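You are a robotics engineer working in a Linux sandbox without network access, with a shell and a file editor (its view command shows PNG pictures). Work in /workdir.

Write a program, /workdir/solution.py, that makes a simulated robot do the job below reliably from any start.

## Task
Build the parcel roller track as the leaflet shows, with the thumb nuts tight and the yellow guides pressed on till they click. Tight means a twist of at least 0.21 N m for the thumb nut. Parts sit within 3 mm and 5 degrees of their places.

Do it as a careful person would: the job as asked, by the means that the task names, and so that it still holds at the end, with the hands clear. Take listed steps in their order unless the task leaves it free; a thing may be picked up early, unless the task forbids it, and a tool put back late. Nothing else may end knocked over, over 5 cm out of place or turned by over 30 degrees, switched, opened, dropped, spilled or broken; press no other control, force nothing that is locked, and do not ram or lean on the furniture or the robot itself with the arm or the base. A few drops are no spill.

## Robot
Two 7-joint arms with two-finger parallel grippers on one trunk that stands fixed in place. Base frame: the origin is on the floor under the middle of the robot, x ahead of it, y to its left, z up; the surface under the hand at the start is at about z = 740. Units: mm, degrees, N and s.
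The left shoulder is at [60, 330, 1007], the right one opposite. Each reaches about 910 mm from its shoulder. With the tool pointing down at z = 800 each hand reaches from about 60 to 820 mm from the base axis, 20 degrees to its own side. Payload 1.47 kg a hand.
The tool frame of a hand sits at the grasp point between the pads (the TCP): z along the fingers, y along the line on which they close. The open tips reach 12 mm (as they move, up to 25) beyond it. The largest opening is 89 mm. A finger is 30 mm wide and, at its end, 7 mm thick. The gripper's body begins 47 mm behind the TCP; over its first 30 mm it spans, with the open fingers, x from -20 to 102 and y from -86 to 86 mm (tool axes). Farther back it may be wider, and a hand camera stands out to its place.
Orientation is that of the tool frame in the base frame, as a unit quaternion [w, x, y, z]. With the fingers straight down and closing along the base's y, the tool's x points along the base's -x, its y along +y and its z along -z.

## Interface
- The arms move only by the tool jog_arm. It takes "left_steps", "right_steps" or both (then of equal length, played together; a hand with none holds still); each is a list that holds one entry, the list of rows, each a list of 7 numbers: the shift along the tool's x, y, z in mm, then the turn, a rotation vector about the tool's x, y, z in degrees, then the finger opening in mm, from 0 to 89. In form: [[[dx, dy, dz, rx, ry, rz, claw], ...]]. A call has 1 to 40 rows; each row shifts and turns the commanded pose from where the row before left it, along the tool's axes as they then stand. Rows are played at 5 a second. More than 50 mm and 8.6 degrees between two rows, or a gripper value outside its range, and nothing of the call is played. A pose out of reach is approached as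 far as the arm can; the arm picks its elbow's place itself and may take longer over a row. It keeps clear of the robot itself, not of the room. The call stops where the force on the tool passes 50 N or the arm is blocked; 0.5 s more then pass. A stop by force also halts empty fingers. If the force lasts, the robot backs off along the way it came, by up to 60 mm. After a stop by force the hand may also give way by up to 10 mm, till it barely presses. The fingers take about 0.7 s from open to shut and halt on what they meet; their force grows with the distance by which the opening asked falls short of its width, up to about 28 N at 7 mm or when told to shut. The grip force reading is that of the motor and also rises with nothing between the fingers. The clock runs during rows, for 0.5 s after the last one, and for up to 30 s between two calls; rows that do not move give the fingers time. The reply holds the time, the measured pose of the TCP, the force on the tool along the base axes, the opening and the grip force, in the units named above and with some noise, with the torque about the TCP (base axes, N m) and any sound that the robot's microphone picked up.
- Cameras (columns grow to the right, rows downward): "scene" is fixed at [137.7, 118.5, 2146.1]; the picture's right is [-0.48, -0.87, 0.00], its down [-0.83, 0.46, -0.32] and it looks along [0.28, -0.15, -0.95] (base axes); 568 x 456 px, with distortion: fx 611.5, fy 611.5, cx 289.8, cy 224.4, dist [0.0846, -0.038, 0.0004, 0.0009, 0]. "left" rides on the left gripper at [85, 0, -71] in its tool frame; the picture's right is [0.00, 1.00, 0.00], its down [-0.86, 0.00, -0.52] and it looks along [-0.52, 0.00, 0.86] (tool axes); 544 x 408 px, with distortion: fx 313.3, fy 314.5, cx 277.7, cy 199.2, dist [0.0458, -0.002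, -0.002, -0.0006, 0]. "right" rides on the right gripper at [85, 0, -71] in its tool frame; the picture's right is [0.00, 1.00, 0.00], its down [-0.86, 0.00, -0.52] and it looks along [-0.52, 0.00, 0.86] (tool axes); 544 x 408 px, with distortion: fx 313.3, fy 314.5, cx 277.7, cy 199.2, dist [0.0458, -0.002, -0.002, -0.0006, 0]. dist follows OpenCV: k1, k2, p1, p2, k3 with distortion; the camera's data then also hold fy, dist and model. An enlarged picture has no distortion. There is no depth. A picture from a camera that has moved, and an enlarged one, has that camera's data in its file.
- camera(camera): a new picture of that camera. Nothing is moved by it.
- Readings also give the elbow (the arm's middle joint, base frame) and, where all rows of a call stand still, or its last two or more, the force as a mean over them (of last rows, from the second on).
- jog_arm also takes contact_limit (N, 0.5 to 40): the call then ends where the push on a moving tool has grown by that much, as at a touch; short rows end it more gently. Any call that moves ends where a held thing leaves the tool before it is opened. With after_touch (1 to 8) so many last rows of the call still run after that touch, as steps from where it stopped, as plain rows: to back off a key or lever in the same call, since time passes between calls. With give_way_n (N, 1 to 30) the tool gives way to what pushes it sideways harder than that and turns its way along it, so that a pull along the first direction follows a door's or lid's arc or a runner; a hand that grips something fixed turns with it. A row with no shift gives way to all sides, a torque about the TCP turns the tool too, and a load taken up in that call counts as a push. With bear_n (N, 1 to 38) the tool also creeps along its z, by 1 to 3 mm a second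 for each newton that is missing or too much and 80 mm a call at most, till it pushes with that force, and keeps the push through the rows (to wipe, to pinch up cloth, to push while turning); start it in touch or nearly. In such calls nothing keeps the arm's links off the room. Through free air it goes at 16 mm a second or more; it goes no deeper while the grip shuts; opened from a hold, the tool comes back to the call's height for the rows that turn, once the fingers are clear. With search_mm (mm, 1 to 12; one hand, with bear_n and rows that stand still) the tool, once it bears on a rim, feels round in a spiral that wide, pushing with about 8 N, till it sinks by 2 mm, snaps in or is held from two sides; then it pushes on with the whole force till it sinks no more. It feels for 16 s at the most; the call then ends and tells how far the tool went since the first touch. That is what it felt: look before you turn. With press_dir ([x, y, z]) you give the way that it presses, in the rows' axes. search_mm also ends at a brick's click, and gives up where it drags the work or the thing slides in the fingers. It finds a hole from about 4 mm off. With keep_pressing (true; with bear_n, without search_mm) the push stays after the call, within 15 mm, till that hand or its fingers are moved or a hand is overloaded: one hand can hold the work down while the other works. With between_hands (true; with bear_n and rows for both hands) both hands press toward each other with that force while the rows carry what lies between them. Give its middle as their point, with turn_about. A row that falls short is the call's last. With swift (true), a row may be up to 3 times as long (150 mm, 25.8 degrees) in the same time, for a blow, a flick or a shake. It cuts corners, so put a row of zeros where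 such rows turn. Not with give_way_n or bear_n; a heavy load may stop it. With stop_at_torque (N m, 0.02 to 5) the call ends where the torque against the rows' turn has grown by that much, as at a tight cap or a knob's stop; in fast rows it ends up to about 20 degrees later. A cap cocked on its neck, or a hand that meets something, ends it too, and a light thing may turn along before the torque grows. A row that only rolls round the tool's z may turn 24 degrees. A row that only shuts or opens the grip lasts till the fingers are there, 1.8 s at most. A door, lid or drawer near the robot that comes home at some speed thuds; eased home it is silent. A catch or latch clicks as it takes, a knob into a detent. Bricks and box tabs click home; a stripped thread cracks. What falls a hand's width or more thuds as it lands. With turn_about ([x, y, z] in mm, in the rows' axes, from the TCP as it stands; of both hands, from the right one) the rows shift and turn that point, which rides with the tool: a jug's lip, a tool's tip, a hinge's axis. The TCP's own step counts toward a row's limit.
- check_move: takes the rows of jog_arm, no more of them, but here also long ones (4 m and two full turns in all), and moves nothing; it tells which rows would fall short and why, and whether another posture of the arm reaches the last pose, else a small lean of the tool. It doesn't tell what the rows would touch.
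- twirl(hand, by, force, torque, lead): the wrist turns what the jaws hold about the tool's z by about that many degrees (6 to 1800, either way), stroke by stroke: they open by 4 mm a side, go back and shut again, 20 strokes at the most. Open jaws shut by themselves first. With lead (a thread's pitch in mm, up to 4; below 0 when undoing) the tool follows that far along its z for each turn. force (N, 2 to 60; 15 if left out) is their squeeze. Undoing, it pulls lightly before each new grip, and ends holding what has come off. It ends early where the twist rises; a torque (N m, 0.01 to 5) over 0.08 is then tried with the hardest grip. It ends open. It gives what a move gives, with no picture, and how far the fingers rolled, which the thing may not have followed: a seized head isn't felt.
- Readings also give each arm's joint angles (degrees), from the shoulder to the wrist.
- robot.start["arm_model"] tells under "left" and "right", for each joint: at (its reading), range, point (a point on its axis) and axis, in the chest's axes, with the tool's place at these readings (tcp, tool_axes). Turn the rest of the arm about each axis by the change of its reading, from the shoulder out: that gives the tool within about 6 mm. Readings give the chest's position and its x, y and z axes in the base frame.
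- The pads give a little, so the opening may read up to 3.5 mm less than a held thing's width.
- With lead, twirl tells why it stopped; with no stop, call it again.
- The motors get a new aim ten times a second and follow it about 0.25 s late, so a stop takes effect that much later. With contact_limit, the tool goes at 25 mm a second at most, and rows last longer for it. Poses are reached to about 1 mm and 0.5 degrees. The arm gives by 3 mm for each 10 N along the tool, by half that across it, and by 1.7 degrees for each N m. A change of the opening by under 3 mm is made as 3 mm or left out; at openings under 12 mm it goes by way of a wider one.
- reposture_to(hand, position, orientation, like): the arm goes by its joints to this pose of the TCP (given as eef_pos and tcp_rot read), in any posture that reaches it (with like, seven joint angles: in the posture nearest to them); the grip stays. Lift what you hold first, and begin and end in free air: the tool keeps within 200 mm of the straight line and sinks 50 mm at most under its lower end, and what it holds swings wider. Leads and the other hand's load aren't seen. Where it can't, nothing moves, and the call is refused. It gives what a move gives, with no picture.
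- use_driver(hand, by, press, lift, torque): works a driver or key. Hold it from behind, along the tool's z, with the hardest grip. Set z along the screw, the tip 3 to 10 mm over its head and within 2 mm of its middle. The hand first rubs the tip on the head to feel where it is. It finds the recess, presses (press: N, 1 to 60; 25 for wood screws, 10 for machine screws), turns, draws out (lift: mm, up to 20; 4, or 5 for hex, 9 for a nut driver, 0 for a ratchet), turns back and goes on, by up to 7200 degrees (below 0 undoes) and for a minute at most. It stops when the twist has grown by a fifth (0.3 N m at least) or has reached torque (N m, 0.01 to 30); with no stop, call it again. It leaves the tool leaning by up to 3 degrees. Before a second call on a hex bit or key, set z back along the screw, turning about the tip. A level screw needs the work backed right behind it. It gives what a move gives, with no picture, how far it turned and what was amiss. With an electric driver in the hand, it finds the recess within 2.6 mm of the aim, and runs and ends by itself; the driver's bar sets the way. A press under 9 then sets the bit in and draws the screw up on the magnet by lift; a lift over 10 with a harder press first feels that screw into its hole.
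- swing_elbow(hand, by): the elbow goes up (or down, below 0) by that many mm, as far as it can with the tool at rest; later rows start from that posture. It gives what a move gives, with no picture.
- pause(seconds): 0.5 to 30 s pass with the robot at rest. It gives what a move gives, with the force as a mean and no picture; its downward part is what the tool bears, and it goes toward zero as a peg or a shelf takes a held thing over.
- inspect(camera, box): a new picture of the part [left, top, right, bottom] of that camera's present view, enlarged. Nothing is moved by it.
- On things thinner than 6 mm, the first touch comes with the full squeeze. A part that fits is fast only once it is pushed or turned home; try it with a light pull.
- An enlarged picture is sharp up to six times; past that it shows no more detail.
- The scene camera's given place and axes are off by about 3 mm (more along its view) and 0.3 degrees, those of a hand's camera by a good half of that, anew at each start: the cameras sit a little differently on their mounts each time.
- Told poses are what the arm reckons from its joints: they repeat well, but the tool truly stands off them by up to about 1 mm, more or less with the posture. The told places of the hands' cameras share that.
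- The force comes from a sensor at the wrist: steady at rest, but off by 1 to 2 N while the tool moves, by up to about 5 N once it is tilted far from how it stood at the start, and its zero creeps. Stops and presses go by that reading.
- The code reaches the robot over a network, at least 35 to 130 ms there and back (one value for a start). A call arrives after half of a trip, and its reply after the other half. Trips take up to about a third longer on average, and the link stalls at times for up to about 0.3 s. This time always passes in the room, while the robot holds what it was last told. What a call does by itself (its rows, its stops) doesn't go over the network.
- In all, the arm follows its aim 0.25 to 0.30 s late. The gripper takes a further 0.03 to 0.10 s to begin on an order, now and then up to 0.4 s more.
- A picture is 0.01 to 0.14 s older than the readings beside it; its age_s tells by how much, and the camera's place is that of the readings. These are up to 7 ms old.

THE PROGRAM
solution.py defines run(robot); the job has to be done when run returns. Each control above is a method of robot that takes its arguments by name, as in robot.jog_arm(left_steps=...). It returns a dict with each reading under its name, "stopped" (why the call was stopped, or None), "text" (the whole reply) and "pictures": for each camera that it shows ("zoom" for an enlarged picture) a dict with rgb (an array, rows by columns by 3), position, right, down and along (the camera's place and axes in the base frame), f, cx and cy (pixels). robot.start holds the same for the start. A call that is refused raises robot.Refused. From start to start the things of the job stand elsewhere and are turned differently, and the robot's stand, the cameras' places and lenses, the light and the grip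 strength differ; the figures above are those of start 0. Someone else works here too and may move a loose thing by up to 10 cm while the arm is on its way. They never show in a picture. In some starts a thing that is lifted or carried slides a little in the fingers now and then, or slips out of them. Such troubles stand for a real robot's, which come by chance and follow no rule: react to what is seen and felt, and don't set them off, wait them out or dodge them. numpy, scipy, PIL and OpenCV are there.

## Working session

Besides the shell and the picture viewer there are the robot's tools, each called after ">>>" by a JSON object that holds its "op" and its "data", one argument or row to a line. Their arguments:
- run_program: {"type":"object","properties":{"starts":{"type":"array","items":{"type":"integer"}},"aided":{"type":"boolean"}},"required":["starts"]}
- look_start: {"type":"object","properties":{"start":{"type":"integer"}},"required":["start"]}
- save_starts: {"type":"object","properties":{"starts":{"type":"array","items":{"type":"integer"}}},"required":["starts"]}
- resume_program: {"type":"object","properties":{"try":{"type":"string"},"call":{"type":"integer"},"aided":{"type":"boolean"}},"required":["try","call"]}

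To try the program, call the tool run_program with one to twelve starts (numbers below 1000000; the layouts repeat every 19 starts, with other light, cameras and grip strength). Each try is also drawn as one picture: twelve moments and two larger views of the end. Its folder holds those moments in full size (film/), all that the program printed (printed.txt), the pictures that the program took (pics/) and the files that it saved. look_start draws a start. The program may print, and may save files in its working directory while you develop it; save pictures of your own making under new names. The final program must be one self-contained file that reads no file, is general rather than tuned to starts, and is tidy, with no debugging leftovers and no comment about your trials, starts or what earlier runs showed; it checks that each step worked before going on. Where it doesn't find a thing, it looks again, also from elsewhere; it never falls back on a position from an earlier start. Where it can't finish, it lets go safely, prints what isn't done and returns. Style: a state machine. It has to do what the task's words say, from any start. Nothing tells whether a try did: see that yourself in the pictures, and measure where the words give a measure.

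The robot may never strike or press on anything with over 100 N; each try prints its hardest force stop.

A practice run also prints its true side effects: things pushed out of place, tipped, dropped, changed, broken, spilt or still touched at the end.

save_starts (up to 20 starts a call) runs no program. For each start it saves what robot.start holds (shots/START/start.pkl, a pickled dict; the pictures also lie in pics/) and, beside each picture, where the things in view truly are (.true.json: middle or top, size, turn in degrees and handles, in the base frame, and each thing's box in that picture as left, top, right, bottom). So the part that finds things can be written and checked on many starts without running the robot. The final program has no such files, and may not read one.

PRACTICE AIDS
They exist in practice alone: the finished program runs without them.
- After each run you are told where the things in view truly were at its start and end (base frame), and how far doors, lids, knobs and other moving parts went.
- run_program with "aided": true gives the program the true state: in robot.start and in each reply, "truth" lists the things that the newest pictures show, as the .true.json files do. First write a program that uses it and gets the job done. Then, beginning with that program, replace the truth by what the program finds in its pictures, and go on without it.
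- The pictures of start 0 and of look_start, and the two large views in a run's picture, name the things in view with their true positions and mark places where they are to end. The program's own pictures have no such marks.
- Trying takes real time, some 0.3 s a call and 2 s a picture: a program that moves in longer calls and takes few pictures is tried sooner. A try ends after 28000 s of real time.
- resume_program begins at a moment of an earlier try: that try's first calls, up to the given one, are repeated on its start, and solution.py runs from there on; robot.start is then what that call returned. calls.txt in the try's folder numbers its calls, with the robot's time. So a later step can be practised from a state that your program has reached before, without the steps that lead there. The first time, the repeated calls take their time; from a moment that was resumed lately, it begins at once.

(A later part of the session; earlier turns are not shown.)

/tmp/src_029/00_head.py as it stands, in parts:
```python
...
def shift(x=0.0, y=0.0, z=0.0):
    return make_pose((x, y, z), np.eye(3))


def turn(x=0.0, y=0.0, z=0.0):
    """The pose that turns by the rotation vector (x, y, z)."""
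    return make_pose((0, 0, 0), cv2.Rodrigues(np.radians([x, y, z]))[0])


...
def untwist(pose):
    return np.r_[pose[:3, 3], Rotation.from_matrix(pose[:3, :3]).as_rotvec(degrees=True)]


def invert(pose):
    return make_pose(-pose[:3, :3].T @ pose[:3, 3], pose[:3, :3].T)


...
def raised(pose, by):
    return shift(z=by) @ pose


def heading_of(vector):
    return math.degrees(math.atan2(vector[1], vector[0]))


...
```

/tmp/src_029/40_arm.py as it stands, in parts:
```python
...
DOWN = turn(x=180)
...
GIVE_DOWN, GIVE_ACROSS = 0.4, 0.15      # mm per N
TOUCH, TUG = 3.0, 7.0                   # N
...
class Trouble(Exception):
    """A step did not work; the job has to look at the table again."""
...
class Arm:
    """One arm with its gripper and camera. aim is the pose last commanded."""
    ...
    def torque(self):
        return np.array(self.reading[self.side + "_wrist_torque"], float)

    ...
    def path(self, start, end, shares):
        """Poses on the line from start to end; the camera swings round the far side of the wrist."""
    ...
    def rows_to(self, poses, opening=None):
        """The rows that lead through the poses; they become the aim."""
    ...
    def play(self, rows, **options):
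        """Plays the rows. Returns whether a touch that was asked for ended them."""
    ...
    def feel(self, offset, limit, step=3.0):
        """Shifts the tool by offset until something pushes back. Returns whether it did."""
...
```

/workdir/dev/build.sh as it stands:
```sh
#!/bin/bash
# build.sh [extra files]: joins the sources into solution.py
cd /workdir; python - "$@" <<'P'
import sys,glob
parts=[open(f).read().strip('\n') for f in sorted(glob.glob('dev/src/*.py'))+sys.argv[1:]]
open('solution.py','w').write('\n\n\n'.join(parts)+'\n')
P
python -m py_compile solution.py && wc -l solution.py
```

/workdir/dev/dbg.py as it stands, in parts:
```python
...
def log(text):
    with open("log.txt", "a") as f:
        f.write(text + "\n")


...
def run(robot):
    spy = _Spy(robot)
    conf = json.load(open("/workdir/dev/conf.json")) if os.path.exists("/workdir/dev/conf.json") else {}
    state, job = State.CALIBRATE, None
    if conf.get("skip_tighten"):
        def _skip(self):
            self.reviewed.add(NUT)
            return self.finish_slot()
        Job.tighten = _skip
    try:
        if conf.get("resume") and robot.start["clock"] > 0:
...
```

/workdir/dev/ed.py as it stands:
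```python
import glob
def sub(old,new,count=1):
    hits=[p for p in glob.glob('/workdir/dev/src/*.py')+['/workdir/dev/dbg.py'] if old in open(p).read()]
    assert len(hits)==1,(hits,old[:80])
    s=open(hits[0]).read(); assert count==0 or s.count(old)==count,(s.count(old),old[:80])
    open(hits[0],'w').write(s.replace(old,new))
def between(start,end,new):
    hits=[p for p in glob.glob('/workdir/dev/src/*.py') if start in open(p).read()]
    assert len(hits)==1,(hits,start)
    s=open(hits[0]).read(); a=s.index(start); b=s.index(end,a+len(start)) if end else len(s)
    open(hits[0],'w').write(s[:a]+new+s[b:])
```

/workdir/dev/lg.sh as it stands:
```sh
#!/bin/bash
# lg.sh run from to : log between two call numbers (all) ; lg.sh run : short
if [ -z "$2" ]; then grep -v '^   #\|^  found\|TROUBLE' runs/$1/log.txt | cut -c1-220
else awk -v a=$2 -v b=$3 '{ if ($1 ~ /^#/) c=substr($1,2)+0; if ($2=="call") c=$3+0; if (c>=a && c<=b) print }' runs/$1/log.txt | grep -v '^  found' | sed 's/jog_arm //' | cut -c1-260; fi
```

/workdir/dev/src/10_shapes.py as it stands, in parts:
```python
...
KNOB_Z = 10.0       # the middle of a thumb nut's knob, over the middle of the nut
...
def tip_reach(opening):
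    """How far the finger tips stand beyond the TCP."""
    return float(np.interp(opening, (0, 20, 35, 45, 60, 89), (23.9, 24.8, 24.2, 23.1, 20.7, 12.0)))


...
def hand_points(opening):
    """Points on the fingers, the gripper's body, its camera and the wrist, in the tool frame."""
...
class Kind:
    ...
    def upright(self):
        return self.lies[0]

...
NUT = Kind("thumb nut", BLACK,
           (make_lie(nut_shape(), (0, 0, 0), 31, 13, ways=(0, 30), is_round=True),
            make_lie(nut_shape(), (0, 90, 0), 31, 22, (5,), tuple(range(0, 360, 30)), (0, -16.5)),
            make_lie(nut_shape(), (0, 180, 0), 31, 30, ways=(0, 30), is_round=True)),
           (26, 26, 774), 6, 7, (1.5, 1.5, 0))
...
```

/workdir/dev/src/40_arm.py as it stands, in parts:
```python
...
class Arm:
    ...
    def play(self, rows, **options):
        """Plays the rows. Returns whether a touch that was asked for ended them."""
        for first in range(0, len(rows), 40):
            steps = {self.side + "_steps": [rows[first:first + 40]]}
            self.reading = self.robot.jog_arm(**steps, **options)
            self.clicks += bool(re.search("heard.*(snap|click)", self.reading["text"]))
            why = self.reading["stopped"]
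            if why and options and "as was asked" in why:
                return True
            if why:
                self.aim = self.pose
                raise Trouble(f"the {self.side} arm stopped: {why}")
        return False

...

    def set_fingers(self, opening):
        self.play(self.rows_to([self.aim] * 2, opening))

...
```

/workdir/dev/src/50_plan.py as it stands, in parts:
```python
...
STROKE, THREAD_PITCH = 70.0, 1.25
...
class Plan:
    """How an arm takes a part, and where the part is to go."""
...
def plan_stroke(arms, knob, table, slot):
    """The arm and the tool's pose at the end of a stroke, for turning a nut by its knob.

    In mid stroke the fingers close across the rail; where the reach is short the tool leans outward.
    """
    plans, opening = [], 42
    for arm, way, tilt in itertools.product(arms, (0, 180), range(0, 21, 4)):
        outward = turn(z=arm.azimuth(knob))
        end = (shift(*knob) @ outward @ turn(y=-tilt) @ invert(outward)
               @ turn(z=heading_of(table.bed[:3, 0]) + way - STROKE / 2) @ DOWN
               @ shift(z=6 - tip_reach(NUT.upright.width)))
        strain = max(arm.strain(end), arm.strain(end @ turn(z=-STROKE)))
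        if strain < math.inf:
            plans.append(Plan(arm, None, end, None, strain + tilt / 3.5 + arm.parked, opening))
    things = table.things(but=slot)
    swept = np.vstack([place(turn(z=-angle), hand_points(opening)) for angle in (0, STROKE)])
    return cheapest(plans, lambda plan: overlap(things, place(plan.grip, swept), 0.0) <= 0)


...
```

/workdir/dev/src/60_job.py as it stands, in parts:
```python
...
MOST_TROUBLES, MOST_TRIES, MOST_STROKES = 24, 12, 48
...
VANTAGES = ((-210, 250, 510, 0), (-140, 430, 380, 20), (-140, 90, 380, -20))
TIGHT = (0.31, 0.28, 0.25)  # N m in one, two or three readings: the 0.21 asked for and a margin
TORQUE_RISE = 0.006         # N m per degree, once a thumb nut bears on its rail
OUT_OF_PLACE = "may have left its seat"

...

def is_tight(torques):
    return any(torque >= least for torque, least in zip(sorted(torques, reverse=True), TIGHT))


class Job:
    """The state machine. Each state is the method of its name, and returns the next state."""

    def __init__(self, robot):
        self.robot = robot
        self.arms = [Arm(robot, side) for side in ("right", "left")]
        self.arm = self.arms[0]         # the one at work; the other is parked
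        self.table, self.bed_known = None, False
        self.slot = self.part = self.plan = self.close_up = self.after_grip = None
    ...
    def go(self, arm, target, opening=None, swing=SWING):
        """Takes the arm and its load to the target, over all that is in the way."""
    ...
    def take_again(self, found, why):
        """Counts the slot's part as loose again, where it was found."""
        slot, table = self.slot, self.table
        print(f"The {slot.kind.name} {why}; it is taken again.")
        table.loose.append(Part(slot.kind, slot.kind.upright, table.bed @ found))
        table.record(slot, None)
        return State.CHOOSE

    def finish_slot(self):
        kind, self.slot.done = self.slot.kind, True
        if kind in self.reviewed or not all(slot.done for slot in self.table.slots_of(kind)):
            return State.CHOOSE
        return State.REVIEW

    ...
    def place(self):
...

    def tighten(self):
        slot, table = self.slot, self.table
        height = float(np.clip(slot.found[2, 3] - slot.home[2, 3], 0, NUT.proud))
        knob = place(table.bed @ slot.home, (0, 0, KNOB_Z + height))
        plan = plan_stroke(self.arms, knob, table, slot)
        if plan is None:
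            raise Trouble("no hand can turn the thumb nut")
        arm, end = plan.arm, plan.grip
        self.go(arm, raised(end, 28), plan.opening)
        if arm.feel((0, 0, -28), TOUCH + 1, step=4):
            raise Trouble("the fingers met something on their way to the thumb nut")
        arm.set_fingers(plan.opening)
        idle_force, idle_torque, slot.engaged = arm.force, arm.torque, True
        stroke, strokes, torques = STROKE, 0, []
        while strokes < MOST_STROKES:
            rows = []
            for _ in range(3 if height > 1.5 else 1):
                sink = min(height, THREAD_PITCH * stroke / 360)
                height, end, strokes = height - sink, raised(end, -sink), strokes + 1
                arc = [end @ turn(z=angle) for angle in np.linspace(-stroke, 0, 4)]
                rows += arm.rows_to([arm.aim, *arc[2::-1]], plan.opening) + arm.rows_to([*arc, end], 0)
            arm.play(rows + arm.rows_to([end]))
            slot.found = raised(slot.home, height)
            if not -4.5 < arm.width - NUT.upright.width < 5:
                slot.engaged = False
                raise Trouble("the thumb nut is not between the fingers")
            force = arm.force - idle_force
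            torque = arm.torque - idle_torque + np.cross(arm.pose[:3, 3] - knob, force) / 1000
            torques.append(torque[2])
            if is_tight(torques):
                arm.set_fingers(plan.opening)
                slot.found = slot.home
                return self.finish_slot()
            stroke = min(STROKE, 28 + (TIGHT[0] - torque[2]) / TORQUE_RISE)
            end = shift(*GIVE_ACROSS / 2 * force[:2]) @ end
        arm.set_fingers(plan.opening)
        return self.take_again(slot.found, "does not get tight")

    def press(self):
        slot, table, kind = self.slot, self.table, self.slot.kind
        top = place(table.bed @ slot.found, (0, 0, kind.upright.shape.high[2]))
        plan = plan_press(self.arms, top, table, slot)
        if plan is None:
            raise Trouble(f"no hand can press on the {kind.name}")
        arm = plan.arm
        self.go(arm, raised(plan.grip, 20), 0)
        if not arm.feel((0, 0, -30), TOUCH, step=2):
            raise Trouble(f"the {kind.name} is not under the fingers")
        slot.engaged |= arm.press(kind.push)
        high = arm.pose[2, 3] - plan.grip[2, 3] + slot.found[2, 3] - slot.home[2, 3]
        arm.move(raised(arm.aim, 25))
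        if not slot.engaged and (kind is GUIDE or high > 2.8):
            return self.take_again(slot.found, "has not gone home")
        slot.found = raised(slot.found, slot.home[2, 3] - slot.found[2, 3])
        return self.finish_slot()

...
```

>>> {"op": "resume_program", "data": {
  "try": "032_start134",
  "call": 115,
  "aided": true
}}

```text
start 134: the program ran to its end; ended at 298 s after 26 calls; force stops 0; side effects: track nut3 is still touched; picture: runs/035_start134/film.png
truly, at the start (base frame, mm): notched rail middle [685.0, -205.0, 766.0], turned 0.0 degrees; notched rail middle [685.0, -265.0, 766.0], turned 0.0 degrees; steel roller middle [773.0, 270.0, 761.0], turned -90.0 degrees; steel roller middle [597.0, 270.0, 761.0], turned -90.0 degrees; steel roller middle [773.0, 328.0, 761.0], turned -90.0 degrees; steel roller middle [597.0, 328.0, 761.0], turned -90.0 degrees; steel roller middle [773.0, 386.0, 761.0], turned -90.0 degrees; steel roller middle [597.0, 386.0, 761.0], turned -90.0 degrees; steel roller middle [773.0, 444.0, 761.0], turned -90.0 degrees; end stop middle [570.0, -110.0, 780.0], turned -90.0 degrees; side guide middle [685.0, -325.0, 759.0], turned 0.0 degrees; side guide middle [782.0, -353.0, 759.0], turned 180.0 degrees; thumb nut middle [586.0, 34.0, 767.0], turned 4.0 degrees; thumb nut middle [496.0, -87.0, 758.0], turned -170.0 degrees; thumb nut middle [528.0, 48.0, 767.0], turned 173.0 degrees; thumb nut middle [510.0, -17.0, 767.0], turned -161.0 degrees
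truly, at the end (base frame, mm): notched rail middle [800.0, 30.0, 773.0], turned -90.0 degrees; notched rail middle [669.0, 31.0, 773.0], turned 90.0 degrees; steel roller middle [773.0, 270.0, 761.0], turned -90.0 degrees; steel roller middle [597.0, 270.0, 761.0], turned -90.0 degrees; steel roller middle [773.0, 328.0, 761.0], turned -90.0 degrees; steel roller middle [597.0, 328.0, 761.0], turned -90.0 degrees; steel roller middle [773.0, 386.0, 761.0], turned -90.0 degrees; steel roller middle [597.0, 386.0, 761.0], turned -90.0 degrees; steel roller middle [773.0, 444.0, 761.0], turned -90.0 degrees; end stop middle [570.0, -110.0, 780.0], turned -90.0 degrees; side guide middle [685.0, -325.0, 759.0], turned 0.0 degrees; side guide middle [782.0, -353.0, 759.0], turned 180.0 degrees; thumb nut middle [586.0, 34.0, 767.0], turned 4.0 degrees; thumb nut middle [496.0, -87.0, 758.0], turned -170.0 degrees; thumb nut middle [528.0, 48.0, 767.0], turned 173.0 degrees; thumb nut middle [799.0, -123.0, 778.0], turned 148.0 degrees
0 195.2 None [-0.11 -0.29 -0.04] 32.1 [ 0.   0.6  0.5 -0.7  0.2 -0.1] (-115.0, 785.0)
1 206.2 None [-0.15 -0.24  0.  ] 31.6 [ 0.   0.7  0.9 -0.3  0.4 -0.1] (-51.0, 784.0)
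2 217.9 None [-0.14 -0.14 -0.05] 31.6 [-0.3  0.6 -0.5 -0.4  0.1 -0.2] (11.0, 783.0)
3 228.9 None [ 0.03 -0.07 -0.03] 31.6 [-0.4  0.8 -0.8 -0.2  0.   0.1] (72.0, 782.0)
4 240.1 None [-0.17 -0.15  0.  ] 32.1 [-0.8  0.6 -0.3 -0.6  0.1 -0.1] (135.0, 781.0)
5 251.1 None [-0.07 -0.15  0.03] 32.4 [-0.1  0.8 -1.  -0.2  0.3 -0. ] (-159.0, 780.0)
6 262.1 None [-0.05 -0.15  0.01] 32.4 [-0.4  0.6 -0.7 -0.5  0.2 -0.2] (-95.0, 779.0)
7 267.7 stopped in row 17 (right hand): the torque grew by the amount asked; the commanded pose is now the measured one [ 0.2   0.19 -0.16] 32.1 [ -0.2   0.7  -1.3   0.7   0.1 -38.2] (168.0, 778.0)
8 278.3 None [-0.06  0.24  0.48] 32.4 [-0.4  0.1 -0.3 -0.3 -0.1 -1. ] (145.0, 778.0)
9 281.4 stopped in row 7 (right hand): the torque grew by the amount asked; the commanded pose is now the measured one [ 0.09  0.   -0.3 ] 32.7 [ -1.2   0.8   0.4   0.2  -0.3 -68.6] (145.0, 778.0)
10 292.4 None [-0.05  0.11  0.35] 32.4 [ 0.1 -0.  -0.9  0.3  0.1 -1.2] (142.0, 778.0)
11 295.5 stopped in row 7 (right hand): the torque grew by the amount asked; the commanded pose is now the measured one [-0.19  0.13 -0.05] 32.4 [ -1.3  -1.4  -0.4   0.5  -0.1 -69.8] (142.0, 778.0)
12 297.8 stopped in row 8 (right hand): the torque grew by the amount asked; the commanded pose is now the measured one [ 0.2  -0.03 -0.38] 32.4 [ -2.6   1.3  -2.4   0.1  -0.4 -51.7] (148.0, 778.0)
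```

```bash
cd /workdir; cat > /tmp/e4.py <<'E'
import sys; sys.path.insert(0,'/workdir/dev')
from ed import *
between("    def tighten(self):","    def press(self):",'''    def tighten(self):
        slot, table = self.slot, self.table
        height = float(np.clip(slot.found[2, 3] - slot.home[2, 3], 0, NUT.proud))
        plan = plan_stroke(self.arms, place(table.bed @ slot.home, (0, 0, KNOB_Z + height)), table, slot)
        if plan is None:
            raise Trouble("no hand can turn the thumb nut")
        arm, start = plan.arm, plan.grip
        self.go(arm, raised(start, 28), plan.opening)
        if arm.feel((0, 0, -28), TOUCH + 1, step=4):
            raise Trouble("the fingers met something on their way to the thumb nut")
        idle, stops, slot.engaged = arm.force, 0, True
        for count in range(MOST_STROKES):
            late = 10 * (count % 3) if stops or height == 0 else 0      # to meet the knob's ribs anew
            stops += arm.stroke(start @ turn(z=late), STROKE - late, plan.opening, TIGHT)
            if not -4.5 < arm.width - NUT.upright.width < 5:
                slot.engaged = False
                raise Trouble("the thumb nut is not between the fingers")
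            if stops == 2:
                arm.set_fingers(plan.opening)
                slot.found = slot.home
                return self.finish_slot()
            sink = min(height, THREAD_PITCH * STROKE / 360)
            start = shift(*GIVE_ACROSS / 3 * (arm.force - idle)[:2], -sink) @ start
            height -= sink
            slot.found = raised(slot.home, height)
        arm.set_fingers(plan.opening)
        return self.take_again(slot.found, "does not get tight")

''')
between('TIGHT = (0.31','OUT_OF_PLACE =','''TIGHT = 0.3                 # N m, with a margin over the 0.21 asked for
''')
between("def is_tight(","class Job:","")
sub('''    """The arm and the tool's pose at the end of a stroke, for turning a nut by its knob.''','''    """The arm and the tool's pose at the start of a stroke, for turning a nut by its knob.''')
sub('''        end = (shift(*knob) @ outward @ turn(y=-tilt) @ invert(outward)
               @ turn(z=heading_of(table.bed[:3, 0]) + way - STROKE / 2) @ DOWN
               @ shift(z=6 - tip_reach(NUT.upright.width)))
        strain = max(arm.strain(end), arm.strain(end @ turn(z=-STROKE)))
        if strain < math.inf:
            plans.append(Plan(arm, None, end, None,''','''        start = (shift(*knob) @ outward @ turn(y=-tilt) @ invert(outward)
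                 @ turn(z=heading_of(table.bed[:3, 0]) + way + STROKE / 2) @ DOWN
                 @ shift(z=6 - tip_reach(NUT.upright.width)))
        strain = max(arm.strain(start), arm.strain(start @ turn(z=STROKE)))
        if strain < math.inf:
            plans.append(Plan(arm, None, start, None,''')
sub("place(turn(z=-angle), hand_points(opening))","place(turn(z=angle), hand_points(opening))")
sub('''if why and options and "as was asked" in why:''','''if why and options and "asked" in why:''')
sub('''    def set_fingers(self, opening):
''','''    def stroke(self, start, angle, opening, torque):
        """Grips anew at start and rolls by angle. Returns whether the torque was met on the way."""
        back, shares = untwist(invert(self.aim) @ start)[5], np.linspace(0, 1, 4)
        rows = self.rows_to([*(self.aim @ turn(z=back * share) for share in shares), start], opening)
        self.play(rows + self.rows_to([start], 0))
        rows = self.rows_to([start @ turn(z=angle * share) for share in (*shares[1:], 1)])
        met = self.play(rows, stop_at_torque=torque)
        if met:
            self.aim = self.pose
        return met

    def set_fingers(self, opening):
''')
E
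python /tmp/e4.py; cat > /tmp/probe.py <<'E'
_old_stroke=Arm.stroke
_cnt=[0]
def _stroke(self,start,angle,opening,torque):
    _cnt[0]+=1
    th=(0.08,0.12,0.16,0.2)[_cnt[0]%4] if _cnt[0]<=24 else torque
    met=_old_stroke(self,start,angle,opening,th)
    r=self.robot.camera(camera=self.side)
    nuts=[t for t in r["truth"] if 'nut' in t['name'] and abs(t['centre'][0]-start[0,3])<15 and abs(t['centre'][1]-start[1,3])<15]
    log(f"STROKE {_cnt[0]} th {th} met {met} T {self.torque[2]} ang {untwist(invert(start)@self.pose)[5]:.0f} nut {nuts[0]['yaw']} {nuts[0]['centre'][2]}")
    return met and _cnt[0]>24
Arm.stroke=_stroke
E
dev/build.sh dev/dbg.py /tmp/probe.py;  echo '{"troubles":9,"clock":1900,"resume":"/workdir/runs/029_start134/snap/0112_TIGHTEN.pkl","until":4}' > dev/conf.json
```

```text
2278 solution.py
```

>>> {"op": "resume_program", "data": {
  "try": "029_start134",
  "call": 112,
  "aided": true
}}

```text
start 134: the program ran to its end; ended at 508 s after 219 calls; force stops 0; side effects: none; picture: runs/036_start134/film.png
truly, at the start (base frame, mm): notched rail middle [685.0, -205.0, 766.0], turned 0.0 degrees; notched rail middle [685.0, -265.0, 766.0], turned 0.0 degrees; steel roller middle [773.0, 270.0, 761.0], turned -90.0 degrees; steel roller middle [597.0, 270.0, 761.0], turned -90.0 degrees; steel roller middle [773.0, 328.0, 761.0], turned -90.0 degrees; steel roller middle [597.0, 328.0, 761.0], turned -90.0 degrees; steel roller middle [773.0, 386.0, 761.0], turned -90.0 degrees; steel roller middle [597.0, 386.0, 761.0], turned -90.0 degrees; steel roller middle [773.0, 444.0, 761.0], turned -90.0 degrees; end stop middle [570.0, -110.0, 780.0], turned -90.0 degrees; side guide middle [685.0, -325.0, 759.0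], turned 0.0 degrees; side guide middle [782.0, -353.0, 759.0], turned 180.0 degrees; thumb nut middle [586.0, 34.0, 767.0], turned 4.0 degrees; thumb nut middle [496.0, -87.0, 758.0], turned -170.0 degrees; thumb nut middle [528.0, 48.0, 767.0], turned 173.0 degrees; thumb nut middle [510.0, -17.0, 767.0], turned -161.0 degrees
truly, at the end (base frame, mm): notched rail middle [801.0, 31.0, 773.0], turned -90.0 degrees; notched rail middle [669.0, 31.0, 773.0], turned 90.0 degrees; steel roller middle [773.0, 270.0, 761.0], turned -90.0 degrees; steel roller middle [597.0, 270.0, 761.0], turned -90.0 degrees; steel roller middle [773.0, 328.0, 761.0], turned -90.0 degrees; steel roller middle [597.0, 328.0, 761.0], turned -90.0 degrees; steel roller middle [773.0, 386.0, 761.0], turned -90.0 degrees; steel roller middle [597.0, 386.0, 761.0], turned -90.0 degrees; steel roller middle [773.0, 444.0, 761.0], turned -90.0 degrees; end stop middle [570.0, -110.0, 780.0], turned -90.0 degrees; side guide middle [685.0, -325.0, 759.0], turned 0.0 degrees; side guide middle [782.0, -353.0, 759.0], turned 180.0 degrees; thumb nut middle [586.0, 34.0, 767.0], turned 4.0 degrees; thumb nut middle [668.0, -122.0, 778.0], turned 150.0 degrees; thumb nut middle [528.0, 48.0, 767.0], turned 173.0 degrees; thumb nut middle [800.0, -122.0, 778.0], turned 169.0 degrees
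t=508 calls=331 pics=120 cpu=6 troubles=0 done=xxxx............ []
```

```bash
cd /workdir; grep -h STROKE runs/036_start134/log.txt | cut -c8- | paste - - | cut -c1-150; dev/lg.sh 036_start134 113 124 | cut -c1-150
```

```text
1 th 0.12 met False T 0.0 ang 70 nut 106.0 786.0	2 th 0.16 met False T -0.02 ang 70 nut 33.0 785.0
3 th 0.2 met False T -0.04 ang 70 nut -42.0 785.0	4 th 0.08 met False T -0.01 ang 70 nut -115.0 785.0
5 th 0.12 met False T 0.02 ang 70 nut 171.0 785.0	6 th 0.16 met False T 0.05 ang 70 nut 97.0 784.0
7 th 0.2 met False T -0.04 ang 70 nut 23.0 784.0	8 th 0.08 met True T -0.01 ang 42 nut -23.0 784.0
9 th 0.12 met False T -0.03 ang 70 nut -97.0 784.0	10 th 0.16 met False T 0.01 ang 70 nut -171.0 783.0
11 th 0.2 met False T -0.05 ang 70 nut 115.0 783.0	12 th 0.08 met True T 0.0 ang 35 nut 76.0 783.0
13 th 0.12 met False T -0.04 ang 70 nut 3.0 783.0	14 th 0.16 met False T -0.01 ang 70 nut -72.0 783.0
15 th 0.2 met False T 0.0 ang 70 nut -145.0 782.0	16 th 0.08 met False T 0.02 ang 70 nut 140.0 782.0
17 th 0.12 met False T 0.0 ang 70 nut 67.0 782.0	18 th 0.16 met False T -0.01 ang 70 nut -8.0 782.0
19 th 0.2 met False T -0.03 ang 70 nut -82.0 781.0	20 th 0.08 met True T -0.05 ang 66 nut -152.0 781.0
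21 th 0.12 met True T 0.0 ang 60 nut 142.0 781.0	22 th 0.16 met False T 0.01 ang 70 nut 68.0 781.0
23 th 0.2 met False T -0.02 ang 70 nut -6.0 780.0	24 th 0.08 met True T -0.02 ang 42 nut -52.0 780.0
25 th 0.3 met False T -0.03 ang 70 nut -126.0 780.0	26 th 0.3 met False T 0.03 ang 70 nut 159.0 780.0
27 th 0.3 met False T -0.03 ang 70 nut 84.0 779.0	28 th 0.3 met False T 0.02 ang 70 nut 9.0 779.0
29 th 0.3 met False T 0.0 ang 70 nut -65.0 779.0	30 th 0.3 met False T -0.02 ang 49 nut -116.0 779.0
31 th 0.3 met False T 0.22 ang 69 nut 170.0 778.0	32 th 0.3 met True T -0.15 ang 11 nut 169.0 778.0
33 th 0.3 met True T -0.16 ang 7 nut 169.0 778.0	34 th 0.3 met False T -0.02 ang 70 nut 110.0 786.0
35 th 0.3 met False T 0.0 ang 70 nut 40.0 785.0	36 th 0.3 met False T 0.03 ang 70 nut -30.0 785.0
37 th 0.3 met False T -0.02 ang 70 nut -101.0 785.0	38 th 0.3 met False T 0.0 ang 70 nut -171.0 785.0
39 th 0.3 met False T -0.04 ang 70 nut 119.0 784.0	40 th 0.3 met False T -0.02 ang 70 nut 49.0 784.0
41 th 0.3 met False T -0.04 ang 70 nut -22.0 784.0	42 th 0.3 met False T -0.04 ang 70 nut -91.0 784.0
43 th 0.3 met False T 0.02 ang 70 nut -162.0 784.0	44 th 0.3 met False T -0.02 ang 70 nut 128.0 783.0
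45 th 0.3 met False T -0.03 ang 70 nut 59.0 783.0	46 th 0.3 met False T -0.02 ang 70 nut -12.0 783.0
47 th 0.3 met False T -0.02 ang 70 nut -82.0 783.0	48 th 0.3 met False T 0.0 ang 70 nut -152.0 782.0
49 th 0.3 met False T -0.03 ang 70 nut 138.0 782.0	50 th 0.3 met False T -0.02 ang 70 nut 68.0 782.0
51 th 0.3 met False T -0.04 ang 70 nut -2.0 782.0	52 th 0.3 met False T -0.05 ang 70 nut -72.0 781.0
53 th 0.3 met False T -0.02 ang 70 nut -142.0 781.0	54 th 0.3 met False T -0.02 ang 70 nut 148.0 781.0
55 th 0.3 met False T 0.02 ang 70 nut 78.0 781.0	56 th 0.3 met False T -0.04 ang 70 nut 8.0 780.0
57 th 0.3 met False T -0.05 ang 70 nut -63.0 780.0	58 th 0.3 met False T -0.04 ang 70 nut -133.0 780.0
59 th 0.3 met False T 0.02 ang 70 nut 157.0 780.0	60 th 0.3 met False T -0.04 ang 70 nut 87.0 779.0
61 th 0.3 met False T -0.03 ang 70 nut 17.0 779.0	62 th 0.3 met False T -0.04 ang 70 nut -53.0 779.0
63 th 0.3 met False T -0.05 ang 50 nut -104.0 779.0	64 th 0.3 met False T 0.01 ang 70 nut -174.0 778.0
65 th 0.3 met True T -0.31 ang 33 nut 156.0 778.0	66 th 0.3 met True T -0.23 ang 1 nut 150.0 778.0
   #113 t=183.3 r n=17  p=[795.8, -122.1, 839.7] F=[0.0, 0.0, -0.7] T=[0.0, -0.03, 0.0] w=42.1  
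   #114 t=185.3 r n=7 {'contact_limit': 4.0} p=[796.0, -122.0, 812.2] F=[0.1, 0.1, -0.7] T=[-0.01, -0.01, 0.0] w=42.1  
   #115 t=187.3 r n=6  p=[795.5, -122.1, 812.7] F=[-1.8, -0.5, -0.7] T=[-0.05, -0.05, -0.01] w=32.7  
   #116 t=189.5 r n=4 {'stop_at_torque': 0.12} p=[796.5, -122.0, 811.8] F=[2.8, -0.6, -0.3] T=[-0.21, -0.13, 0.0] w=32.4  
   #117 camera right
STROKE 1 th 0.12 met False T 0.0 ang 70 nut 106.0 786.0
   #118 t=192.5 r n=6  p=[795.8, -122.4, 811.8] F=[-2.8, -1.2, -0.7] T=[-0.04, -0.04, -0.02] w=32.4  
   #119 t=194.2 r n=4 {'stop_at_torque': 0.16} p=[796.3, -122.4, 811.3] F=[-1.1, -2.1, -0.8] T=[-0.24, -0.27, -0.02] w=32.1  
   #120 camera right
STROKE 2 th 0.16 met False T -0.02 ang 70 nut 33.0 785.0
   #121 t=197.4 r n=6  p=[795.5, -122.4, 812.3] F=[-2.9, -0.1, -0.1] T=[-0.11, 0.08, -0.02] w=33.2  
   #122 t=198.9 r n=4 {'stop_at_torque': 0.2} p=[796.4, -122.3, 811.2] F=[-0.5, -1.5, -0.6] T=[-0.22, -0.24, -0.04] w=32.4  
   #123 camera right
STROKE 3 th 0.2 met False T -0.04 ang 70 nut -42.0 785.0
   #124 t=201.8 r n=6  p=[795.4, -122.2, 811.6] F=[-1.5, -1.1, -0.6] T=[-0.01, 0.01, 0.03] w=32.4  
```

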